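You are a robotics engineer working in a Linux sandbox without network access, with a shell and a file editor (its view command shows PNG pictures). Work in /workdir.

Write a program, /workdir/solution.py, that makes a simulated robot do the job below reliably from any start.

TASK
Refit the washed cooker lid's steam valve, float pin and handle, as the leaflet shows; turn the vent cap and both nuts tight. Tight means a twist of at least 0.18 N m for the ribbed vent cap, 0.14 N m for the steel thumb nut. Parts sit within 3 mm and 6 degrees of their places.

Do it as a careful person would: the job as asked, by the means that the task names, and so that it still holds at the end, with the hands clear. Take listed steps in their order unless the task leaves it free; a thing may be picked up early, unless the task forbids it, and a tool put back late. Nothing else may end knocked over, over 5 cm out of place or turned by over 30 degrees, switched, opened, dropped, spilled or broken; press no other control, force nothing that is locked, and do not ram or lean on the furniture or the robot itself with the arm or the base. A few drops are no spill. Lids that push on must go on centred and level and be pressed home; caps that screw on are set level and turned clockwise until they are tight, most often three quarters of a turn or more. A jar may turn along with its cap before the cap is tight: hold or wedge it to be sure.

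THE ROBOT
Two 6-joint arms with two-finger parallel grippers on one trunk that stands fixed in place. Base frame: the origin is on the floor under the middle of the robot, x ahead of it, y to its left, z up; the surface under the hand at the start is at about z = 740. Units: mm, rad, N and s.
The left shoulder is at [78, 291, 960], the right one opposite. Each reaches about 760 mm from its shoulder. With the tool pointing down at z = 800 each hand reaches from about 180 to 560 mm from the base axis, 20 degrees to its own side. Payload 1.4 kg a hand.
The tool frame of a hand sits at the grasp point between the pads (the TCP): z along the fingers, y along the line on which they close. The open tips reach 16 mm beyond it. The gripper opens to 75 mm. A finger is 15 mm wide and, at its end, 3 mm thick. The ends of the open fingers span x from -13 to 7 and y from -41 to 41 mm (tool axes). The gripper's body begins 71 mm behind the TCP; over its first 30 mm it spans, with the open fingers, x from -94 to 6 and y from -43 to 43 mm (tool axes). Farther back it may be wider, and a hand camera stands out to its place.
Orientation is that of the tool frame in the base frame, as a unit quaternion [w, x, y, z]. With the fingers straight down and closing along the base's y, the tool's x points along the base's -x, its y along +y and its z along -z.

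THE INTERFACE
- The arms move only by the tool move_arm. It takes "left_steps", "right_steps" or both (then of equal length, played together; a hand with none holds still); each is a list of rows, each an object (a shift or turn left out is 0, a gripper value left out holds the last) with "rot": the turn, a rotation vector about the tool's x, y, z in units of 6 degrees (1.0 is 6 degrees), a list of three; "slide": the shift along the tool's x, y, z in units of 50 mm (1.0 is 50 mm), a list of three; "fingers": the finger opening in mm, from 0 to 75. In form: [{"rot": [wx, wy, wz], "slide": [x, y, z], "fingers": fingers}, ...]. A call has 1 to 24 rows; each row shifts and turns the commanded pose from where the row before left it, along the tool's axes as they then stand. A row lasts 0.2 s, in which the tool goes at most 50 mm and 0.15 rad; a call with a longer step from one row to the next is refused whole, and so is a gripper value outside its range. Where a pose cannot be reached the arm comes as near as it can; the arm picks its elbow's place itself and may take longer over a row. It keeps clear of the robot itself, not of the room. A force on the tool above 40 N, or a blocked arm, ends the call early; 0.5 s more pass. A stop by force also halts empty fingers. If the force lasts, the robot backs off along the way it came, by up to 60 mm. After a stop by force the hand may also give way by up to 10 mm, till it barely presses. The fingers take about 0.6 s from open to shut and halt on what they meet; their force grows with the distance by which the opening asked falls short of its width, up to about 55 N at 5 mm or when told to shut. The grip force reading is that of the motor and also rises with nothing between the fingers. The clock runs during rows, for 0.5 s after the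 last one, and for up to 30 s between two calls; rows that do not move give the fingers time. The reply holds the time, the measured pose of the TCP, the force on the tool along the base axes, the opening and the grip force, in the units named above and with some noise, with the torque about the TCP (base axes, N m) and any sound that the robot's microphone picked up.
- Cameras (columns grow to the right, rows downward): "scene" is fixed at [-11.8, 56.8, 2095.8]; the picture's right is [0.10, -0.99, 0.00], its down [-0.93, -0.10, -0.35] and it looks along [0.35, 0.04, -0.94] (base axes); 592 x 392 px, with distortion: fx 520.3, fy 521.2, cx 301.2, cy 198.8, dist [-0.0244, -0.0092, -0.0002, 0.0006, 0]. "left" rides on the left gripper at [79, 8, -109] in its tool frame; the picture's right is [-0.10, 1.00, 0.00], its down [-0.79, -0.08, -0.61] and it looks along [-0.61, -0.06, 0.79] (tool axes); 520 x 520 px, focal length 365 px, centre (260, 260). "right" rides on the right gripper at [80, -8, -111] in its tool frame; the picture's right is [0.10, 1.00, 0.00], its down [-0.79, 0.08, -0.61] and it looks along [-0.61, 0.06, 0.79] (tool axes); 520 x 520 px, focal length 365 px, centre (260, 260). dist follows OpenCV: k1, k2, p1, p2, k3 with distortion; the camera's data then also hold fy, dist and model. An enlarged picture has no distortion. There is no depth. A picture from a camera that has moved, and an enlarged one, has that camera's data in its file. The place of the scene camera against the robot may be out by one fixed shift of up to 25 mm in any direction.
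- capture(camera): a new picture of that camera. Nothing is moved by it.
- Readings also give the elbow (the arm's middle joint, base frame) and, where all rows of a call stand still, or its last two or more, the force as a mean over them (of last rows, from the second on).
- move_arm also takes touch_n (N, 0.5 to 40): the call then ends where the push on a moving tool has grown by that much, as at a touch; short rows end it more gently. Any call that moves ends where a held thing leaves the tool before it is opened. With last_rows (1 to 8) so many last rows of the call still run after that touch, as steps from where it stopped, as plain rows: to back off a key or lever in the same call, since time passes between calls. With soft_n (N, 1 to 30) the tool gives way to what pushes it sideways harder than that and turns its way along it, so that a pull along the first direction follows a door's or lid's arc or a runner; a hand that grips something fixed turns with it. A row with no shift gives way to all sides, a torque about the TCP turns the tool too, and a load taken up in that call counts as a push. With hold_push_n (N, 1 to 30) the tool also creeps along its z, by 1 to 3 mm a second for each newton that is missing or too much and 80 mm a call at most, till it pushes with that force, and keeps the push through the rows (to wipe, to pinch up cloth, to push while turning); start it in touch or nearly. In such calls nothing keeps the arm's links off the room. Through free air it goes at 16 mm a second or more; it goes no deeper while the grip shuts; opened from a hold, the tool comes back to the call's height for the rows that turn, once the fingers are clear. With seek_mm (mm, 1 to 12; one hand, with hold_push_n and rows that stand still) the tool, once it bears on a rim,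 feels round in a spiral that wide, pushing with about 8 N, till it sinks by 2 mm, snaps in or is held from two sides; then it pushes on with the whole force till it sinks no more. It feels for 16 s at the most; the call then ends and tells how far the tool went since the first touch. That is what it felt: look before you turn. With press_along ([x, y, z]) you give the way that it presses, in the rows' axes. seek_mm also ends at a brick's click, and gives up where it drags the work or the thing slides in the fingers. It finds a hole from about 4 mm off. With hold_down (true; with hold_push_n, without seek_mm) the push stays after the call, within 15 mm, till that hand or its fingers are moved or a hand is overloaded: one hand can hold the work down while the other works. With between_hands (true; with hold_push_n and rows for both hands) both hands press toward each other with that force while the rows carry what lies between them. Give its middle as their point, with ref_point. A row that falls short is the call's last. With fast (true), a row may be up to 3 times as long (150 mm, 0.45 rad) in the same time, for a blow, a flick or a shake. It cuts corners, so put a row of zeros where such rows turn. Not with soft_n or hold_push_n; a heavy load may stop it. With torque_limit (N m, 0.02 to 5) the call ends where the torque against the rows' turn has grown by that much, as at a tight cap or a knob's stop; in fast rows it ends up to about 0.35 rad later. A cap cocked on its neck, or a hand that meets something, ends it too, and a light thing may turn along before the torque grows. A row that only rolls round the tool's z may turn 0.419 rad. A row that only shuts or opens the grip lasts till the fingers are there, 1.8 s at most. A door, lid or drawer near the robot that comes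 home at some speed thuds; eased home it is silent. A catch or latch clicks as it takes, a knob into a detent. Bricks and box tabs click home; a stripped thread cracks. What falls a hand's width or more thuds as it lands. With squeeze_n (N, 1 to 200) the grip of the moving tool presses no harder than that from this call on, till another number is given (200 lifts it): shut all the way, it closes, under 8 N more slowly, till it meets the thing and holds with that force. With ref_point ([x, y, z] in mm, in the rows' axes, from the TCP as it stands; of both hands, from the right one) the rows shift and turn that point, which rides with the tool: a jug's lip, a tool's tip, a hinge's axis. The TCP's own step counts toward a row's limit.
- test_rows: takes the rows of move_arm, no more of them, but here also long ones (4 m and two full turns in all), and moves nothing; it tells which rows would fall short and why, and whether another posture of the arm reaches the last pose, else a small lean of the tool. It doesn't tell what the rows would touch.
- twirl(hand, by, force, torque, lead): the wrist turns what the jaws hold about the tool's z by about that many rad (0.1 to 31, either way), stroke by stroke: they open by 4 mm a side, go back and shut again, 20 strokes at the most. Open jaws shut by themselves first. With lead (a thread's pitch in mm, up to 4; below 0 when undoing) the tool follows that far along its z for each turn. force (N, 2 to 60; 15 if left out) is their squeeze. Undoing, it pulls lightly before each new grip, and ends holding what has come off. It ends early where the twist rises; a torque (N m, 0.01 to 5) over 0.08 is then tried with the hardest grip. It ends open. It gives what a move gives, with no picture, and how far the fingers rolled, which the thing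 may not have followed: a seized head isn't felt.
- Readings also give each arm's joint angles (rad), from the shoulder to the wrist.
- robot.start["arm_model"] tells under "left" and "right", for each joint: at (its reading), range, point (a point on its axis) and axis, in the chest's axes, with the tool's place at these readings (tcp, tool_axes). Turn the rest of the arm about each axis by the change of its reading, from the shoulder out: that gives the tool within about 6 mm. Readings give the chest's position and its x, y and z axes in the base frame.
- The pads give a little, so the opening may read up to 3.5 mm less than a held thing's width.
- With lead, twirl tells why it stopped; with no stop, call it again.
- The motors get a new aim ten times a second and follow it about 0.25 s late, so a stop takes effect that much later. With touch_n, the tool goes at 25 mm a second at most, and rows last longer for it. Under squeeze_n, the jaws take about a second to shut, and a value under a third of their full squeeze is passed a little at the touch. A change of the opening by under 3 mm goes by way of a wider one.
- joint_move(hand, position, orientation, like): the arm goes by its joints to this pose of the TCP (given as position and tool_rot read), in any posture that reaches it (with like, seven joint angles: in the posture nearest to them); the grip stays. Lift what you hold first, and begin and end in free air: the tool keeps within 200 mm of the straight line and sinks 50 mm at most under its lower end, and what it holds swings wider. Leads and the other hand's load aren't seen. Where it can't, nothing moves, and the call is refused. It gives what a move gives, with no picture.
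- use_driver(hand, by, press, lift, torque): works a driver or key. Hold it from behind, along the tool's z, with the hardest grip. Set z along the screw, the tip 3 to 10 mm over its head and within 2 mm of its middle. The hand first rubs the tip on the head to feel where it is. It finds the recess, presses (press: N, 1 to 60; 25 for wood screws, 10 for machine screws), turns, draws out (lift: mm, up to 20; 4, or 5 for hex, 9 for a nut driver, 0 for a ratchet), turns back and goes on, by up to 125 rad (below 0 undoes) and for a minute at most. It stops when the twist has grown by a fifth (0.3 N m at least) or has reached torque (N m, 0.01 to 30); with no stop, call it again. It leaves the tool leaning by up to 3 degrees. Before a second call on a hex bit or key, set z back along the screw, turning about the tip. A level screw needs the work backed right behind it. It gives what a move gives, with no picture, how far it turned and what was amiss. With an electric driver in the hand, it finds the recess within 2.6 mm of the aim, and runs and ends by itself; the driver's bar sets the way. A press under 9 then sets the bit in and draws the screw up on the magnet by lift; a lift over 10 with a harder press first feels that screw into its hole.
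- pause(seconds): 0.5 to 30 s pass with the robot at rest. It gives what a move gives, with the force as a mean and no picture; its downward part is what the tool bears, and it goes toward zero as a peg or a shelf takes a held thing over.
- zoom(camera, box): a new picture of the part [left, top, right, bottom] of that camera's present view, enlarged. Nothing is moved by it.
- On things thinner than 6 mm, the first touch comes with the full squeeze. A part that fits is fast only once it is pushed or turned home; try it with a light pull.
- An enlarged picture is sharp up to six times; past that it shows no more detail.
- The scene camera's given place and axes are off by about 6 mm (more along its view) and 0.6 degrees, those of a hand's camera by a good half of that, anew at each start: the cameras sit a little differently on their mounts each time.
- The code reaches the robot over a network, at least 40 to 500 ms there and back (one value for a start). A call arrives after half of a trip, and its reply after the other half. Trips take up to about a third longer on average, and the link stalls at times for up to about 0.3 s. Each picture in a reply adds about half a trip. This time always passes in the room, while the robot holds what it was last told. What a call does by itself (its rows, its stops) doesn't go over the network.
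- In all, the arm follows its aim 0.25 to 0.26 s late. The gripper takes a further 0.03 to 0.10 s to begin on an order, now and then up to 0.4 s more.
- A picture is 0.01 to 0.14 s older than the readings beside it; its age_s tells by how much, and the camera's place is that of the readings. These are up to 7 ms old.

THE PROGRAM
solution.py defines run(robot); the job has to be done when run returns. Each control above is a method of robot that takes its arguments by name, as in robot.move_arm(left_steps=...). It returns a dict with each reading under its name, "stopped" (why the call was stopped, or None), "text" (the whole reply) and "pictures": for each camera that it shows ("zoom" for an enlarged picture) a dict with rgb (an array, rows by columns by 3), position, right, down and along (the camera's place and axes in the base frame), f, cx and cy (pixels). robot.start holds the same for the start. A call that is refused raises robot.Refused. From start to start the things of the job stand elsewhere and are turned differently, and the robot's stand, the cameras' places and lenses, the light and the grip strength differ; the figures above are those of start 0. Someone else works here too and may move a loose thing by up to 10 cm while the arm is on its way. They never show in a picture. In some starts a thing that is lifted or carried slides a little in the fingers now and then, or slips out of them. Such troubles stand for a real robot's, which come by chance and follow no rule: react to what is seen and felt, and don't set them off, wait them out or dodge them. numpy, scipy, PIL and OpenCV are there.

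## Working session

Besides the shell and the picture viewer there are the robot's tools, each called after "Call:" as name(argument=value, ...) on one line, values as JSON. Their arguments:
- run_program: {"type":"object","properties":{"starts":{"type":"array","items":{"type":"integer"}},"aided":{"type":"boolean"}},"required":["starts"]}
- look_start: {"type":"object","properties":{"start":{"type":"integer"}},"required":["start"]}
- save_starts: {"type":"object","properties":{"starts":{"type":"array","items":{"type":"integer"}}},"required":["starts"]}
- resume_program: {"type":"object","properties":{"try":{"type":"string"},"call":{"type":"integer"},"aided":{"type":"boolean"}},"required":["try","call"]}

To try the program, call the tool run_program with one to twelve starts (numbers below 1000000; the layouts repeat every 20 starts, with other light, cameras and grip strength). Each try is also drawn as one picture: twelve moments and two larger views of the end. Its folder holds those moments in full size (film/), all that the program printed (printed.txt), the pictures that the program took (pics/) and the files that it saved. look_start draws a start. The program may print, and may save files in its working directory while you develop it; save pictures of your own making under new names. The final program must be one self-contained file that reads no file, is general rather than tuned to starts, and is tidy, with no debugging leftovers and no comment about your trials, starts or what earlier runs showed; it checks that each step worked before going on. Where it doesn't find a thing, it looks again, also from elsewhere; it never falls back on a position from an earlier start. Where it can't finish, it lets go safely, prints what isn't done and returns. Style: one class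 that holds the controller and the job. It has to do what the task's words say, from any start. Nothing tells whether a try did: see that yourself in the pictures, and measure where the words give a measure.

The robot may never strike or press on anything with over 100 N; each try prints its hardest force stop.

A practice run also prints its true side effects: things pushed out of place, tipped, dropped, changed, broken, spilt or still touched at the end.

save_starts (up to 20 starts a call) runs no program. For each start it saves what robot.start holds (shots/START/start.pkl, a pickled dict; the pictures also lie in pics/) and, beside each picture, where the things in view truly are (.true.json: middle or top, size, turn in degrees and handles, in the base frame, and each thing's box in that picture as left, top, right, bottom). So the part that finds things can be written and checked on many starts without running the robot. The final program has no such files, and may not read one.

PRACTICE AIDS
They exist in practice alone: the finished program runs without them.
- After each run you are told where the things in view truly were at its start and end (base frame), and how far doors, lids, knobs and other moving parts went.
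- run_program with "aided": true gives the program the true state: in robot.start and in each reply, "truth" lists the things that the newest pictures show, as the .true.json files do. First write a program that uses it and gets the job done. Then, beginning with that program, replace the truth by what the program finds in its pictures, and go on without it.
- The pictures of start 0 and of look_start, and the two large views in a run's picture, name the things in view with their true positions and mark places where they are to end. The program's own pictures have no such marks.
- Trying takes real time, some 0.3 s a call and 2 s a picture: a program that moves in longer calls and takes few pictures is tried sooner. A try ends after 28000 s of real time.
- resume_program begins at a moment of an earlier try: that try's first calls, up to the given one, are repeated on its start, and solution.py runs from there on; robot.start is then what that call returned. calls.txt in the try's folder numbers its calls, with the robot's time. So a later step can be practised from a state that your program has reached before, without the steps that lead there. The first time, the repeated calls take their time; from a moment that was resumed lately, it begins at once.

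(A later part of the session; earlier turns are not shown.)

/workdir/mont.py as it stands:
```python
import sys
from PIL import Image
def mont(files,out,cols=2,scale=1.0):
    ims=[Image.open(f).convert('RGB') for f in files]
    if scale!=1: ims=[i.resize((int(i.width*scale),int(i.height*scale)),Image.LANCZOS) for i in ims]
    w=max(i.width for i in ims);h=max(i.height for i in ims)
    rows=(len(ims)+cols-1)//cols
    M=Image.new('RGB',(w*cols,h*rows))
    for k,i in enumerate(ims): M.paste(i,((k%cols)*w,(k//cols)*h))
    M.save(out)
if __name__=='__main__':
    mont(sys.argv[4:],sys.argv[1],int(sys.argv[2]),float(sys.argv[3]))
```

View /tmp/a.png

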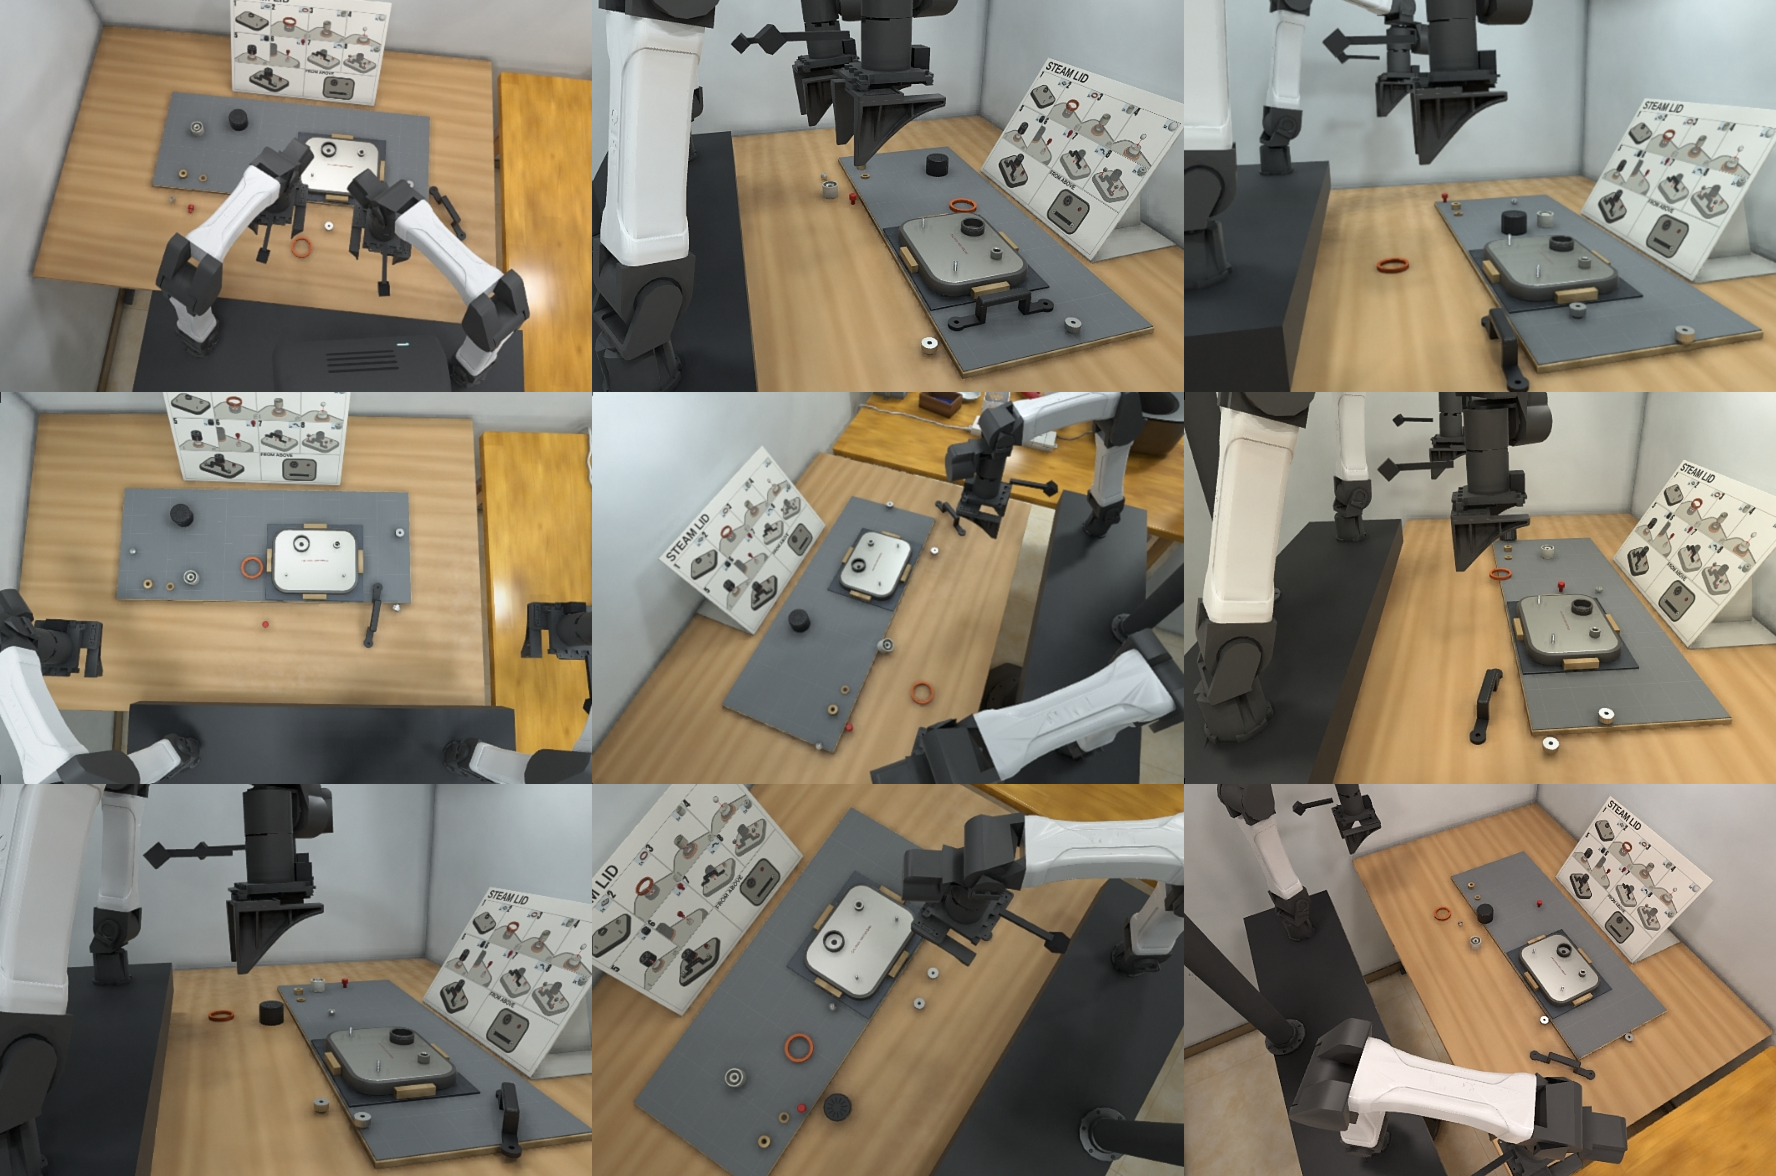

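View /tmp/b.png

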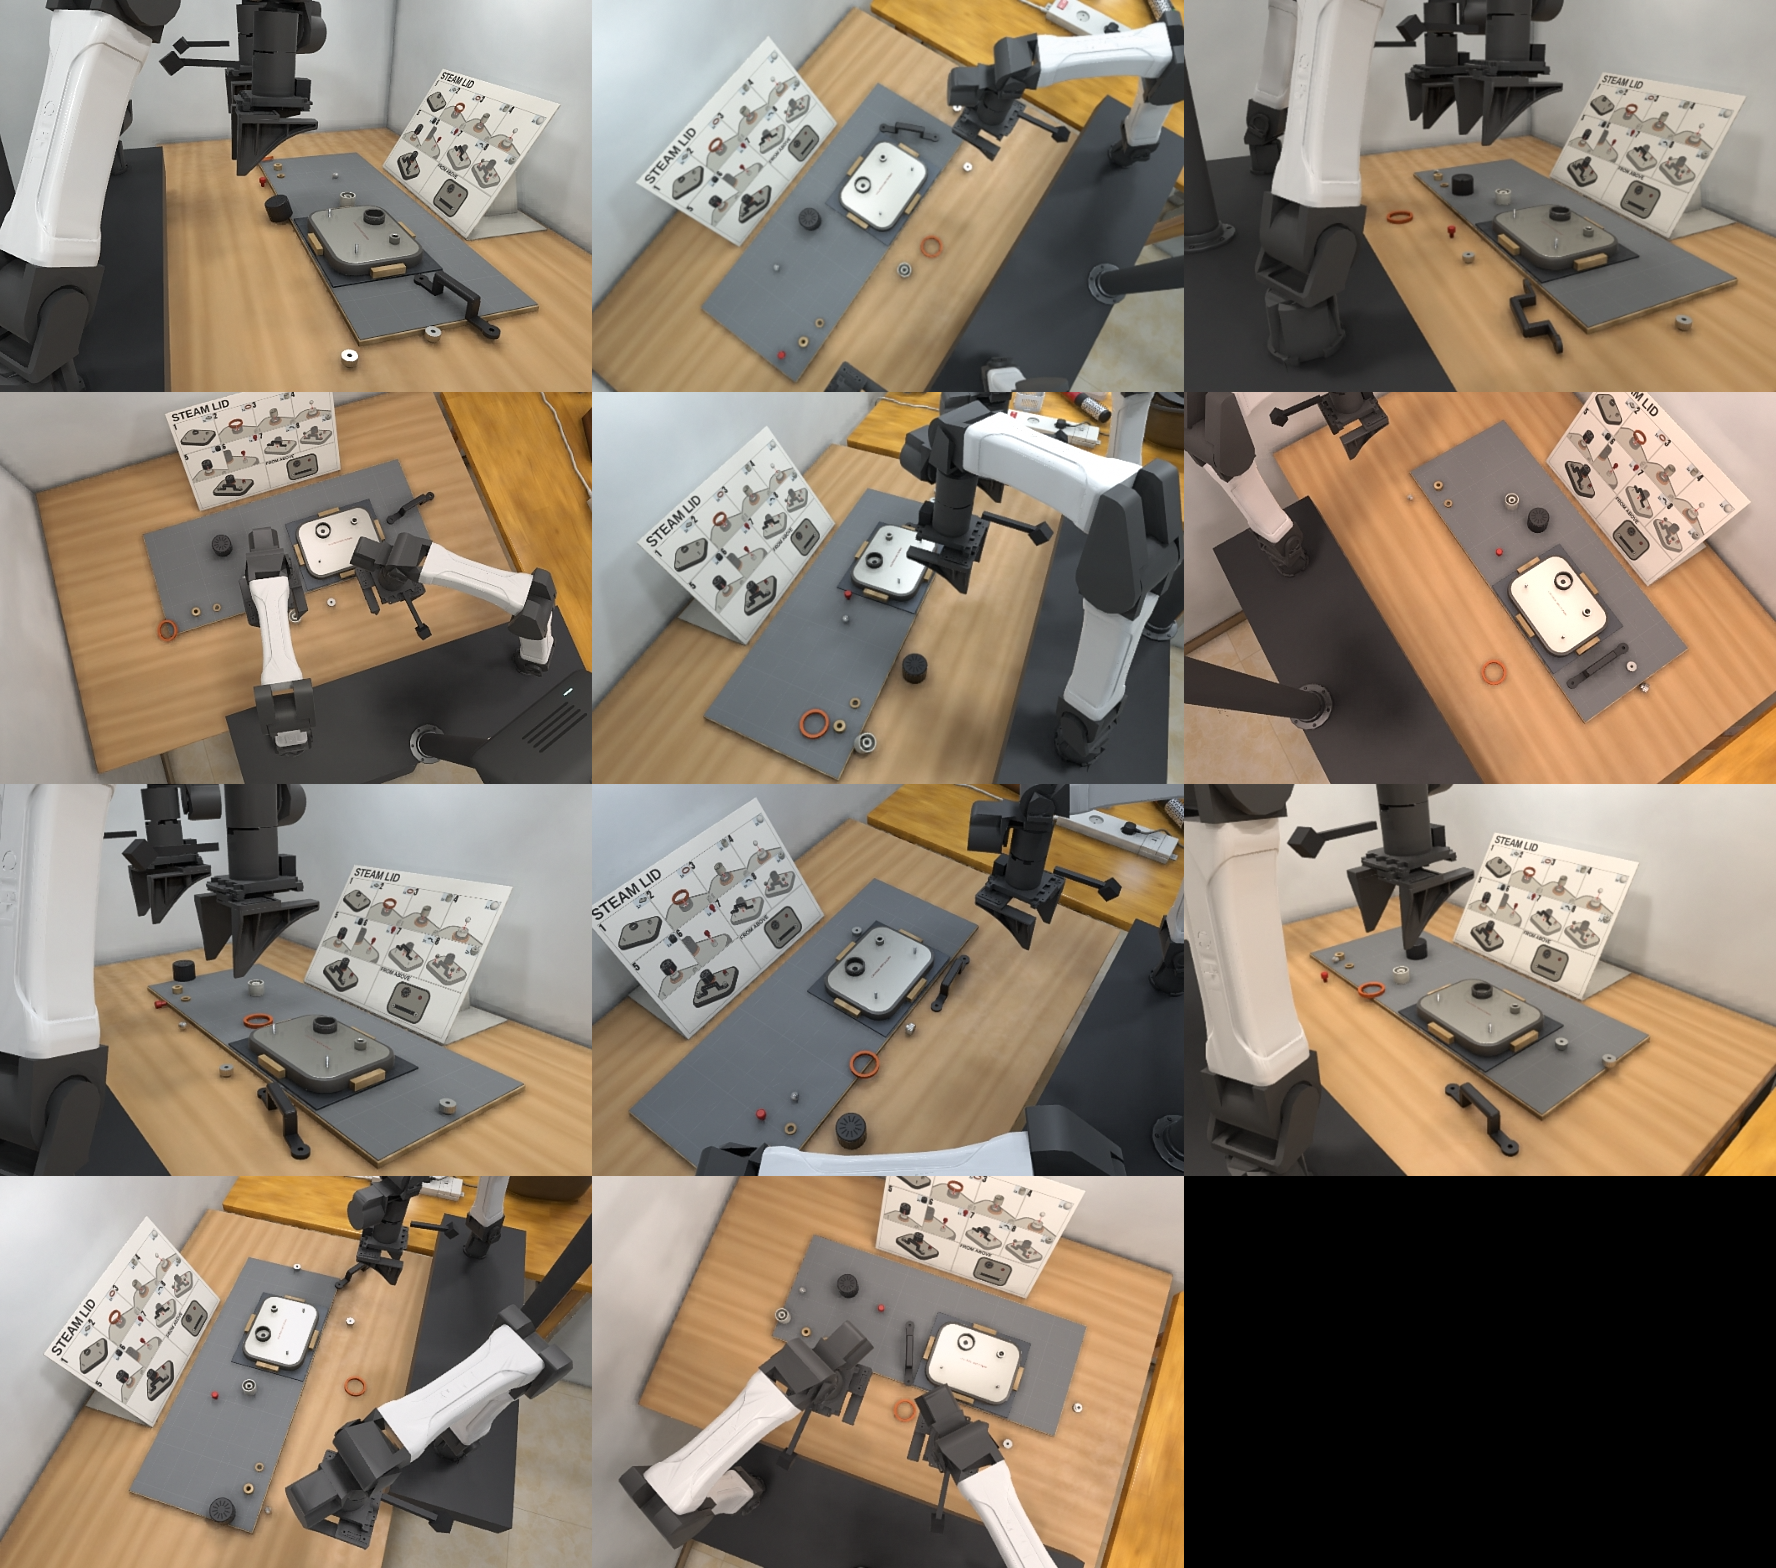

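```bash
cd /workdir; python3 - <<'EOF'
import pickle,numpy as np
np.set_printoptions(precision=2,suppress=True,linewidth=200)
for s in range(20):
    d=pickle.load(open(f'shots/{s}/start.pkl','rb'))
    if s==0: print(d.keys())
    sc=d['pictures']['scene']
    print(s,d['chest position'],d['left_position'],d['right_position'],d['arm_model']['left']['point'][0],d['arm_model']['right']['point'][0],'scene',sc['position'],sc['f'],sc['rgb'].shape, d['pictures']['left']['f'],d['pictures']['left']['rgb'].shape, [k for k in d['pictures']['left'] if k not in('rgb','position','right','down','along','f','cx','cy')])
d=pickle.load(open(f'shots/3/start.pkl','rb'))
print(d['text']); print(d['arm_model'])
EOF
```

```text
dict_keys(['stopped', 'text', 'clock', 'left_position', 'left_tool_rot', 'left_contact_force', 'left_moment', 'left_opening', 'left_finger_force', 'left_joint angles', 'left_elbow', 'right_position', 'right_tool_rot', 'right_contact_force', 'right_moment', 'right_opening', 'right_finger_force', 'right_joint angles', 'right_elbow', 'chest position', 'chest axes', 'pictures', 'arm_model'])
0 [-0.0, 0.0, 960.0] [298.9, 150.3, 977.9] [264.4, -69.2, 977.9] [60.0, 300.0, -40.9] [60.0, -300.0, -40.9] scene [ -11.8   56.8 2095.8] 520.3 (392, 592, 3) 364.8 (520, 520, 3) ['age_s']
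1 [0.0, 0.0, 960.0] [297.2, 146.2, 979.3] [300.0, -146.4, 1023.1] [60.0, 300.0, -40.9] [60.0, -300.0, -40.9] scene [ 190.7 -717.7 1243.2] 518.2 (392, 592, 3) 364.8 (520, 520, 3) ['age_s']
2 [0.1, 0.0, 959.8] [290.5, 418.0, 977.7] [309.4, -244.0, 977.6] [60.0, 300.0, -40.9] [60.0, -300.0, -40.9] scene [ 219.5 -867.8 1071.3] 507.8 (392, 592, 3) 364.8 (520, 520, 3) ['age_s']
3 [-0.0, 0.1, 959.9] [238.3, 489.6, 997.8] [283.2, -435.0, 997.0] [60.0, 300.0, -40.9] [60.0, -300.0, -40.9] scene [ 285.2   35.9 1847.7] 427.9 (392, 592, 3) 364.8 (520, 520, 3) ['age_s']
4 [-0.1, -0.0, 960.3] [244.1, 482.7, 977.1] [318.5, -101.6, 977.4] [60.0, 300.0, -40.9] [60.0, -300.0, -40.9] scene [ 328.7  576.  1657.3] 378.9 (392, 592, 3) 364.8 (520, 520, 3) ['age_s']
5 [0.1, -0.0, 960.1] [256.0, 471.4, 976.9] [318.1, -99.3, 976.8] [60.0, 300.0, -40.9] [60.0, -300.0, -40.9] scene [ 326.7 -679.6 1216.3] 430.3 (392, 592, 3) 364.8 (520, 520, 3) ['age_s']
6 [0.1, 0.1, 959.9] [328.4, 216.8, 977.1] [267.3, -51.3, 977.4] [60.0, 300.0, -40.9] [60.0, -300.0, -40.9] scene [ 235.8 -687.4 1123.4] 520.3 (392, 592, 3) 364.8 (520, 520, 3) ['age_s']
7 [0.0, 0.1, 960.1] [271.7, 446.9, 975.7] [306.8, -131.9, 1005.4] [60.0, 300.0, -40.9] [60.0, -300.0, -40.9] scene [ 296.4  150.  1785.1] 520.3 (392, 592, 3) 364.8 (520, 520, 3) ['age_s']
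8 [-0.1, 0.1, 960.0] [269.0, 456.7, 976.1] [257.2, -472.9, 976.9] [60.0, 300.0, -40.9] [60.0, -300.0, -40.9] scene [ 187.4 -543.9 1645.9] 370.7 (392, 592, 3) 364.8 (520, 520, 3) ['age_s']
9 [0.1, 0.0, 959.9] [309.6, 246.0, 977.0] [272.8, -12.0, 977.5] [60.0, 300.0, -40.9] [60.0, -300.0, -40.9] scene [ 196.2 -653.6 1196.7] 459.9 (392, 592, 3) 364.8 (520, 520, 3) ['age_s']
10 [-0.0, 0.2, 959.9] [246.4, 485.2, 976.5] [319.6, -95.2, 977.2] [60.0, 300.0, -40.9] [60.0, -300.0, -40.9] scene [ 296.3  325.6 1770.8] 401.8 (392, 592, 3) 364.8 (520, 520, 3) ['age_s']
11 [-0.0, -0.0, 959.9] [316.2, 108.6, 977.9] [305.4, -136.2, 1008.2] [60.0, 300.0, -40.9] [60.0, -300.0, -40.9] scene [  46.2 -721.7 1155.4] 487.1 (392, 592, 3) 364.8 (520, 520, 3) ['age_s']
12 [0.1, 0.1, 960.2] [313.9, 242.9, 1002.9] [273.4, -4.5, 977.2] [60.0, 300.0, -40.9] [60.0, -300.0, -40.9] scene [ 121.   286.3 2122.7] 520.3 (392, 592, 3) 364.8 (520, 520, 3) ['age_s']
13 [0.1, -0.0, 959.9] [302.8, 138.8, 1007.9] [310.0, -131.7, 980.1] [60.0, 300.0, -40.9] [60.0, -300.0, -40.9] scene [ 251.4  612.1 1543.9] 417.2 (392, 592, 3) 364.8 (520, 520, 3) ['age_s']
14 [-0.0, -0.0, 959.9] [285.4, 425.2, 978.2] [231.8, -495.3, 1015.5] [60.0, 300.0, -40.9] [60.0, -300.0, -40.9] scene [ 214.  -234.6 1799. ] 457.4 (392, 592, 3) 364.8 (520, 520, 3) ['age_s']
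15 [-0.1, 0.1, 960.1] [336.9, 203.0, 977.5] [312.8, -116.7, 976.8] [60.0, 300.0, -40.9] [60.0, -300.0, -40.9] scene [  47.6 -628.6 1146.1] 519.8 (392, 592, 3) 364.8 (520, 520, 3) ['age_s']
16 [-0.2, 0.2, 960.0] [264.2, 461.9, 976.2] [292.5, -162.1, 977.6] [60.0, 300.0, -40.9] [60.0, -300.0, -40.9] scene [ 160.1  476.1 1611.5] 507.5 (392, 592, 3) 364.8 (520, 520, 3) ['age_s']
17 [-0.0, -0.2, 959.8] [274.7, 444.4, 978.9] [285.9, -172.8, 1024.4] [60.0, 300.0, -40.9] [60.0, -300.0, -40.9] scene [  -8.6 -650.3 1245. ] 475.1 (392, 592, 3) 364.8 (520, 520, 3) ['age_s']
18 [-0.0, 0.0, 960.0] [214.7, 511.1, 976.6] [268.9, -48.6, 976.2] [60.0, 300.0, -40.9] [60.0, -300.0, -40.9] scene [ 270.9  661.4 1667.3] 406.2 (392, 592, 3) 364.8 (520, 520, 3) ['age_s']
19 [-0.1, -0.1, 960.3] [281.6, 177.9, 1023.6] [265.5, -61.4, 977.1] [60.0, 300.0, -40.9] [60.0, -300.0, -40.9] scene [ 293.8   25.6 1790.6] 414.2 (392, 592, 3) 364.8 (520, 520, 3) ['age_s']
clock: 0.0
left_position: [238.3, 489.6, 997.8]
left_tool_rot: [0.0, -0.001, 1.0, 0.008]
left_contact_force: [0.5, 0.6, 0.0]
left_moment: [0.03, -0.01, -0.01]
left_opening: 74.9
left_finger_force: 0.1
left_joint angles: [-0.7, 0.068, 0.0, 1.684, 1.379, 1.583, -0.698]
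left_elbow: [88.4, 325.9, 1221.3]
right_position: [283.2, -435.0, 997.0]
right_tool_rot: [0.003, 0.001, 1.0, -0.009]
right_contact_force: [0.4, -0.7, -0.2]
right_moment: [-0.01, -0.01, 0.0]
right_opening: 74.8
right_finger_force: 0.1
right_joint angles: [-0.461, 0.094, 0.0, 1.66, 1.377, 1.585, -0.459]
right_elbow: [100.8, -320.8, 1222.3]
chest position: [-0.0, 0.1, 959.9]
chest axes: [[1.0, 0.0, 0.0], [0.0, 1.0, 0.0], [0.0, 0.0, 1.0]]
{'left': {'at': [-0.69935, 0.06772, 0.0, 1.68494, 1.37846, 1.58319, -0.69778], 'range': [[-2.58309, 3.01942], [-1.53589, 2.05949], [0.0, 0.0], [0.03491, 3.05433], [-1.53589, 1.53589], [0.03491, 3.10669], [-2.05949, 2.05949]], 'point': [[60.0, 300.0, -40.9], [75.3, 312.9, 0.0], [75.3, 312.9, 0.0], [89.0, 324.4, 263.4], [281.7, 486.5, 278.1], [312.5, 512.4, 204.5], [282.3, 487.5, 168.8]], 'axis': [[0.0, 0.0, -1.0], [-0.6438, 0.7652, 0.0], [0.0, 0.0, 0.0], [-0.6438, 0.7652, 0.0], [-0.6438, 0.7652, 0.0], [0.7652, 0.6437, 0.0105], [-0.0001, -0.0162, 0.9999]], 'slides': [False, False, False, False, False, False, False], 'tcp': [238.3, 489.6, 37.8], 'tool_axes': [[-1.0, -0.0017, -0.0001], [-0.0017, 0.9999, 0.0162], [0.0001, 0.0162, -0.9999]]}, 'right': {'at': [-0.46024, 0.09407, 0.0, 1.65894, 1.37672, 1.58424, -0.4592], 'range': [[-2.58309, 3.01942], [-1.53589, 2.05949], [0.0, 0.0], [0.03491, 3.05433], [-1.53589, 1.53589], [0.03491, 3.10669], [-2.05949, 2.05949]], 'point': [[60.0, -300.0, -40.9], [77.9, -308.9, 0.0], [77.9, -308.9, 0.0], [100.2, -319.9, 262.8], [325.8, -431.7, 277.4], [361.9, -449.7, 203.9], [326.7, -432.7, 168.1]], 'axis': [[0.0, 0.0, 1.0], [0.4441, 0.896, 0.0], [0.0, 0.0, 0.0], [0.4441, 0.896, 0.0], [0.4441, 0.896, 0.0], [-0.8959, 0.4441, -0.0118], [0.0046, -0.0172, -0.9998]], 'slides': [False, False, False, False, False, False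, False], 'tcp': [283.3, -434.9, 36.9], 'tool_axes': [[-1.0, 0.001, -0.0046], [0.001, 0.9999, -0.0172], [0.0046, -0.0172, -0.9998]]}}
```

Call:
look_start(start=8)

```text
clock: 0.0
left_position: [269.0, 456.7, 976.1]
left_tool_rot: [-0.001, -0.001, 1.0, 0.007]
left_contact_force: [-0.1, -0.3, -0.6]
left_moment: [-0.01, -0.02, 0.0]
left_opening: 74.8
left_finger_force: 0.0
left_joint angles: [-0.548, 0.091, 0.0, 1.747, 1.299, 1.585, -0.545]
left_elbow: [97.3, 321.0, 1223.1]
right_position: [257.2, -472.9, 976.9]
right_tool_rot: [0.002, 0.0, 1.0, -0.008]
right_contact_force: [-0.9, 0.8, -0.3]
right_moment: [-0.04, -0.01, 0.02]
right_opening: 75.0
right_finger_force: 0.1
right_joint angles: [-0.616, 0.082, 0.0, 1.751, 1.295, 1.581, -0.616]
right_elbow: [94.7, -324.6, 1223.2]
chest position: [-0.1, 0.1, 960.0]
chest axes: [[1.0, 0.0, 0.0], [0.0, 1.0, 0.0], [0.0, 0.0, 1.0]]
pictures: runs/003_start8/pics/000_scene.png, runs/003_start8/pics/000_right.png, runs/003_start8/pics/000_left.png
```

```bash
cd /workdir; python3 mont.py /tmp/a.png 2 1.4 runs/003_start8/pics/000_scene.png runs/003_start8/pics/000_right.png
cat > kin0.py <<'EOF'
import pickle,numpy as np
from scipy.spatial.transform import Rotation as Rot
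np.set_printoptions(precision=2,suppress=True,linewidth=200)
def fk(m,q):
    R=np.eye(3);t=np.zeros(3);pts=[];axs=[]
    for i in range(7):
        a=np.array(m['axis'][i]);p=np.array(m['point'][i])
        pts.append(R@p+t);axs.append(R@a)
        if not a.any(): continue
        Ri=Rot.from_rotvec(a/np.linalg.norm(a)*(q[i]-m['at'][i])).as_matrix()
        t=t+R@(p-Ri@p);R=R@Ri
    return R@np.array(m['tcp'])+t,R@np.array(m['tool_axes']).T,np.array(pts),np.array(axs)
if __name__=='__main__':
  for s in [0,3]:
    d=pickle.load(open(f'shots/{s}/start.pkl','rb'))
    for h in ['left','right']:
        m=d['arm_model'][h]
        p,R,pts,axs=fk(m,[0,0,0,np.pi/2,0,np.pi/2,0])
        print(h,p,'\n',R,'\n',np.hstack([pts,axs]))
EOF
python3 kin0.py
```

```text
left [565.31 300.   279.94] 
 [[-0.  0.  1.]
 [ 0.  1. -0.]
 [-1.  0. -0.]] 
 [[ 60.   300.   -40.9    0.     0.    -1.  ]
 [ 80.04 299.99   0.    -0.     1.     0.  ]
 [ 80.04 299.99   0.     0.     0.     0.  ]
 [ 80.04 299.99 263.97  -0.     1.     0.  ]
 [325.02 299.96 323.98  -0.     1.    -0.  ]
 [399.   300.02 363.46   0.     0.     1.  ]
 [434.32 300.04 323.98  -1.     0.     0.  ]]
right [ 565.3  -300.03  279.89] 
 [[ 0. -0.  1.]
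 [ 0.  1.  0.]
 [-1.  0.  0.]] 
 [[  60.   -300.    -40.9     0.      0.      1.  ]
 [  79.95 -299.97    0.     -0.      1.      0.  ]
 [  79.95 -299.97    0.      0.      0.      0.  ]
 [  80.01 -299.99  263.97   -0.      1.      0.  ]
 [ 325.03 -299.97  324.     -0.      1.      0.  ]
 [ 398.97 -300.    363.49    0.      0.     -1.  ]
 [ 434.33 -300.03  323.98    1.      0.      0.  ]]
left [565.36 300.02 279.96] 
 [[ 0. -0.  1.]
 [ 0.  1.  0.]
 [-1.  0.  0.]] 
 [[ 60.   300.   -40.9    0.     0.    -1.  ]
 [ 80.01 300.02   0.    -0.     1.     0.  ]
 [ 80.01 300.02   0.     0.     0.     0.  ]
 [ 80.03 300.   264.01  -0.     1.    -0.  ]
 [325.04 300.01 324.01  -0.     1.    -0.  ]
 [399.05 300.   363.48  -0.    -0.     1.  ]
 [434.34 299.96 323.97  -1.    -0.    -0.  ]]
right [ 565.35 -299.92  279.89] 
 [[-0. -0.  1.]
 [ 0.  1.  0.]
 [-1. -0. -0.]] 
 [[  60.   -300.    -40.9     0.      0.      1.  ]
 [  79.99 -300.02    0.     -0.      1.      0.  ]
 [  79.99 -300.02    0.      0.      0.      0.  ]
 [  80.06 -299.98  263.97   -0.      1.     -0.  ]
 [ 325.03 -299.94  323.96   -0.      1.     -0.  ]
 [ 399.   -300.03  363.42   -0.      0.     -1.  ]
 [ 434.34 -299.95  323.91    1.      0.     -0.  ]]
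```

View /tmp/a.png

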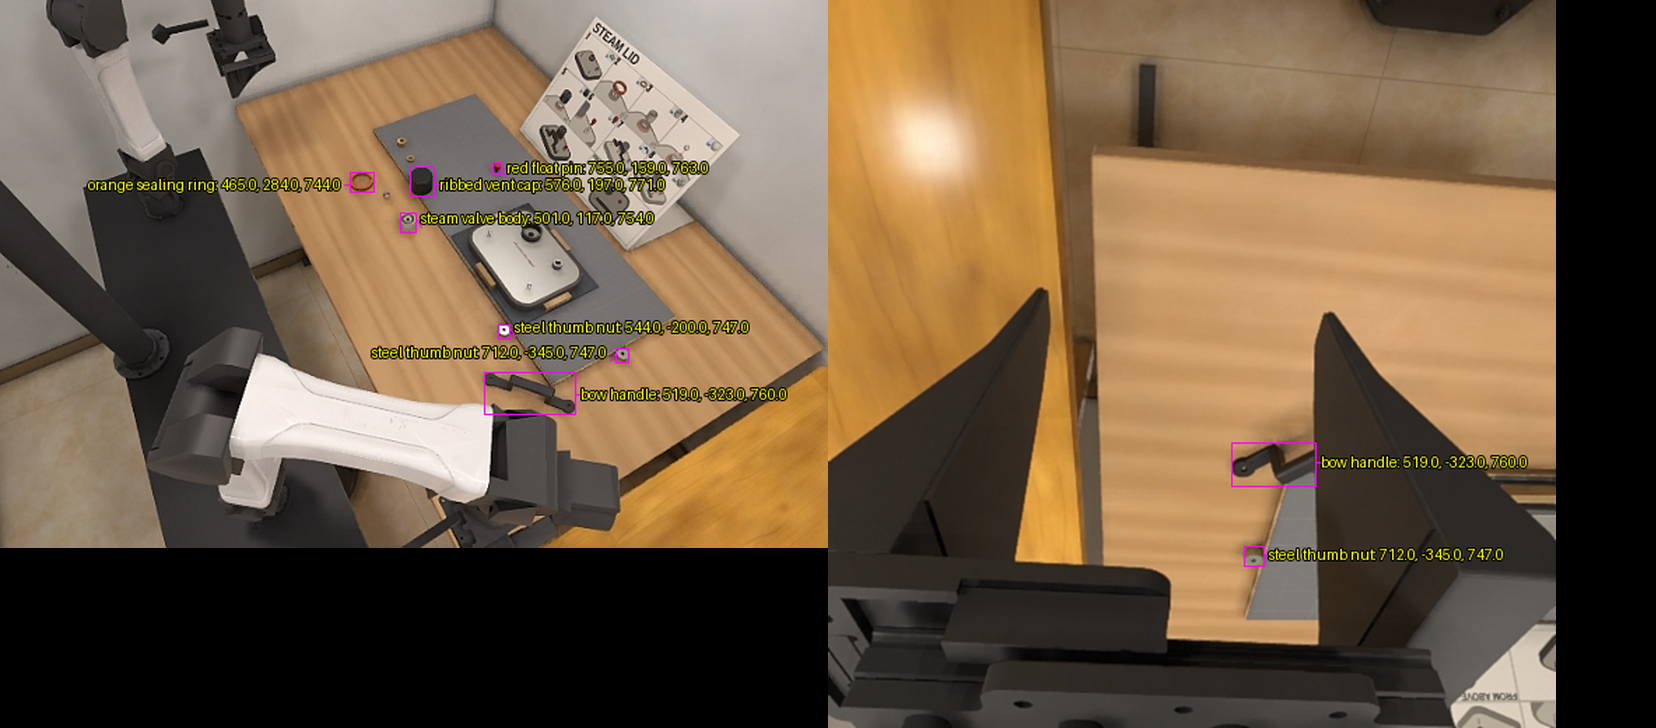

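```bash
cd /workdir; cat > solution.py <<'EOF'
import numpy as np,time,os
from scipy.spatial.transform import Rotation as Rot
np.set_printoptions(precision=2,suppress=True,linewidth=200)
def run(robot):
    print(os.getcwd(),os.cpu_count(),[a for a in dir(robot) if a[0]!='_'])
    def mv(rows,tag,**k):
        t=time.time()
        r=robot.move_arm(left_steps=rows,**k)
        q=r['left_tool_rot'];R=Rot.from_quat(q[1:]+q[:1])*Rot.from_quat([0,1,0,0]).inv()
        print(tag,'%.1fs'%(time.time()-t),r['clock'],r['left_position'],np.degrees(R.as_rotvec()),r['left_joint angles'],r['left_contact_force'],r['stopped'],list(r['pictures']))
        return r
    S=lambda x,y,z:{'slide':[x/50,y/50,z/50]}
    r=mv([{}],'zero');print(r['text']);print(r.keys())
    mv([{}],'zero')
    mv([S(-25,0,20)]*6,'fwd150 down120')
    mv([{}],'zero')
    mv([{}]*5,'zero5')
    for i in range(6): mv([S(-1,0,0)],'+x1')
    for i in range(8): mv([S(1,0,0)],'-x1')
    for i in range(6): mv([S(0,1,0)],'+y1')
    for i in range(8): mv([S(0,-1,0)],'-y1')
    for i in range(6): mv([S(0,0,-1)],'+z1')
    for i in range(8): mv([S(0,0,1)],'-z1')
    t=time.time();r=robot.pause(seconds=0.5);print(time.time()-t,r['text'])
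    t=time.time();r=robot.capture(camera='left');print(time.time()-t,r['text'],r.keys())
    t=time.time();r=robot.zoom(camera='left',box=[200,150,300,250]);print(time.time()-t,r['text'],r.keys(),r['pictures']['zoom']['rgb'].shape)
    t=time.time();r=robot.test_rows(left_steps=[S(-300,0,0)]);print(time.time()-t,r)
    t=time.time();r=robot.joint_move(hand='left',position=[400,300,900],orientation=[0,0,1,0]);print(time.time()-t,r['text'])
EOF
```

```text
(no output)
```

Call:
run_program(starts=[0])

```text
start 0: the program ran to its end; ended at 47 s after 52 calls; force stops 0; side effects: none; picture: runs/004_start0/film.png
truly, at the start (base frame, mm): orange sealing ring middle [334.0, 97.0, 744.0], turned -85.0 degrees; steam valve body middle [637.0, 426.0, 766.0], turned -74.0 degrees; steel valve ball middle [426.0, 461.0, 748.0], turned 12.0 degrees; red float pin middle [405.0, 407.0, 748.0], turned 89.0 degrees; bow handle middle [472.0, -286.0, 760.0], turned -148.0 degrees; ribbed vent cap middle [676.0, 314.0, 771.0], turned -179.0 degrees; steel thumb nut middle [534.0, -176.0, 759.0], turned -73.0 degrees; steel thumb nut middle [397.0, 31.0, 747.0], turned 97.0 degrees; spare cooker lid middle [565.0, 17.0, 776.0], turned -90.0 degrees; grey work board middle [610.0, 147.0, 755.0], turned -90.0 degrees
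truly, at the end (base frame, mm): orange sealing ring middle [334.0, 97.0, 744.0], turned -85.0 degrees; bow handle middle [472.0, -286.0, 760.0], turned -148.0 degrees; ribbed vent cap middle [676.0, 314.0, 771.0], turned -179.0 degrees; steel thumb nut middle [534.0, -176.0, 759.0], turned -73.0 degrees; steel thumb nut middle [397.0, 31.0, 747.0], turned 97.0 degrees; grey work board middle [610.0, 147.0, 755.0], turned -90.0 degrees; spare cooker lid middle [565.0, 17.0, 776.0], turned -90.0 degrees
 0.0, 1.19, 1.15, 1.574, 0.337] [-0.7, 0.6, 0.6] None []
-z1 0.9s 42.6 [449.0, 148.8, 861.2] [ 0.   -0.69 -0.11] [0.339, 0.789, 0.0, 1.197, 1.145, 1.574, 0.337] [6.0, -1.1, 1.1] None []
-z1 1.0s 43.5 [447.6, 149.0, 859.5] [ 0.11 -0.34 -0.11] [0.339, 0.792, 0.0, 1.201, 1.143, 1.574, 0.337] [-1.1, 1.3, 0.2] None []
1.5494871139526367 clock: 44.6
left_position: [447.6, 149.0, 859.6]
left_tool_rot: [0.003, 0.001, 1.0, 0.001]
left_contact_force: [-1.1, -0.1, 0.8]
left_mean force: [-0.54, 0.22, 0.35]
left_moment: [0.02, 0.0, -0.01]
left_opening: 75.2
left_finger_force: 0.1
left_joint angles: [0.339, 0.791, 0.0, 1.201, 1.143, 1.574, 0.337]
left_elbow: [255.6, 232.3, 1146.2]
right_position: [264.5, -69.2, 977.9]
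right_tool_rot: [0.0, -0.001, 1.0, 0.0]
right_contact_force: [0.3, -0.3, 0.2]
right_mean force: [-0.05, -0.03, 0.05]
right_moment: [-0.03, 0.04, -0.01]
right_opening: 74.6
right_finger_force: 0.1
right_joint angles: [0.749, 0.255, 0.0, 1.545, 1.34, 1.571, 0.747]
right_elbow: [119.7, -241.7, 1216.4]
chest position: [-0.0, 0.0, 960.0]
chest axes: [[1.0, 0.0, 0.0], [0.0, 1.0, 0.0], [0.0, 0.0, 1.0]]
0.9128999710083008 taken dict_keys(['stopped', 'text', 'taken', 'pictures'])
0.9726977348327637 5.20 times; it has an f, cx and cy of its own dict_keys(['stopped', 'text', '5.20 times; it has an f, cx and cy of its own', 'pictures']) (520, 520, 3)
0.43906331062316895 {'stopped': None, 'text': 'left hand would fall short: row 1 (row 1: joint 4 at its end (1 is at the shoulder); short by 236.0 mm and 0.0 rad; no clear posture reaches the last pose from here)', 'left hand would fall short': 'row 1 (row 1: joint 4 at its end (1 is at the shoulder); short by 236.0 mm and 0.0 rad; no clear posture reaches the last pose from here)', 'pictures': {}}
1.0303280353546143 clock: 46.4
left_position: [401.3, 303.1, 899.5]
left_tool_rot: [0.001, -0.005, 1.0, 0.003]
left_contact_force: [4.1, 0.6, -0.3]
left_moment: [0.0, -0.01, 0.01]
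left_opening: 75.2
left_finger_force: 0.0
left_joint angles: [-0.007, 0.466, 0.0, 1.567, 1.105, 1.576, 0.003]
left_elbow: [198.4, 301.4, 1195.6]
right_position: [264.3, -69.0, 977.9]
right_tool_rot: [0.0, -0.001, 1.0, 0.0]
right_contact_force: [0.3, -0.8, -1.3]
right_moment: [-0.01, 0.03, 0.04]
right_opening: 74.6
right_finger_force: 0.1
right_joint angles: [0.749, 0.255, 0.0, 1.545, 1.34, 1.571, 0.747]
right_elbow: [119.7, -241.7, 1216.4]
chest position: [-0.0, 0.0, 960.0]
chest axes: [[1.0, 0.0001, 0.0], [-0.0001, 1.0, -0.0001], [0.0, 0.0001, 1.0]]
```

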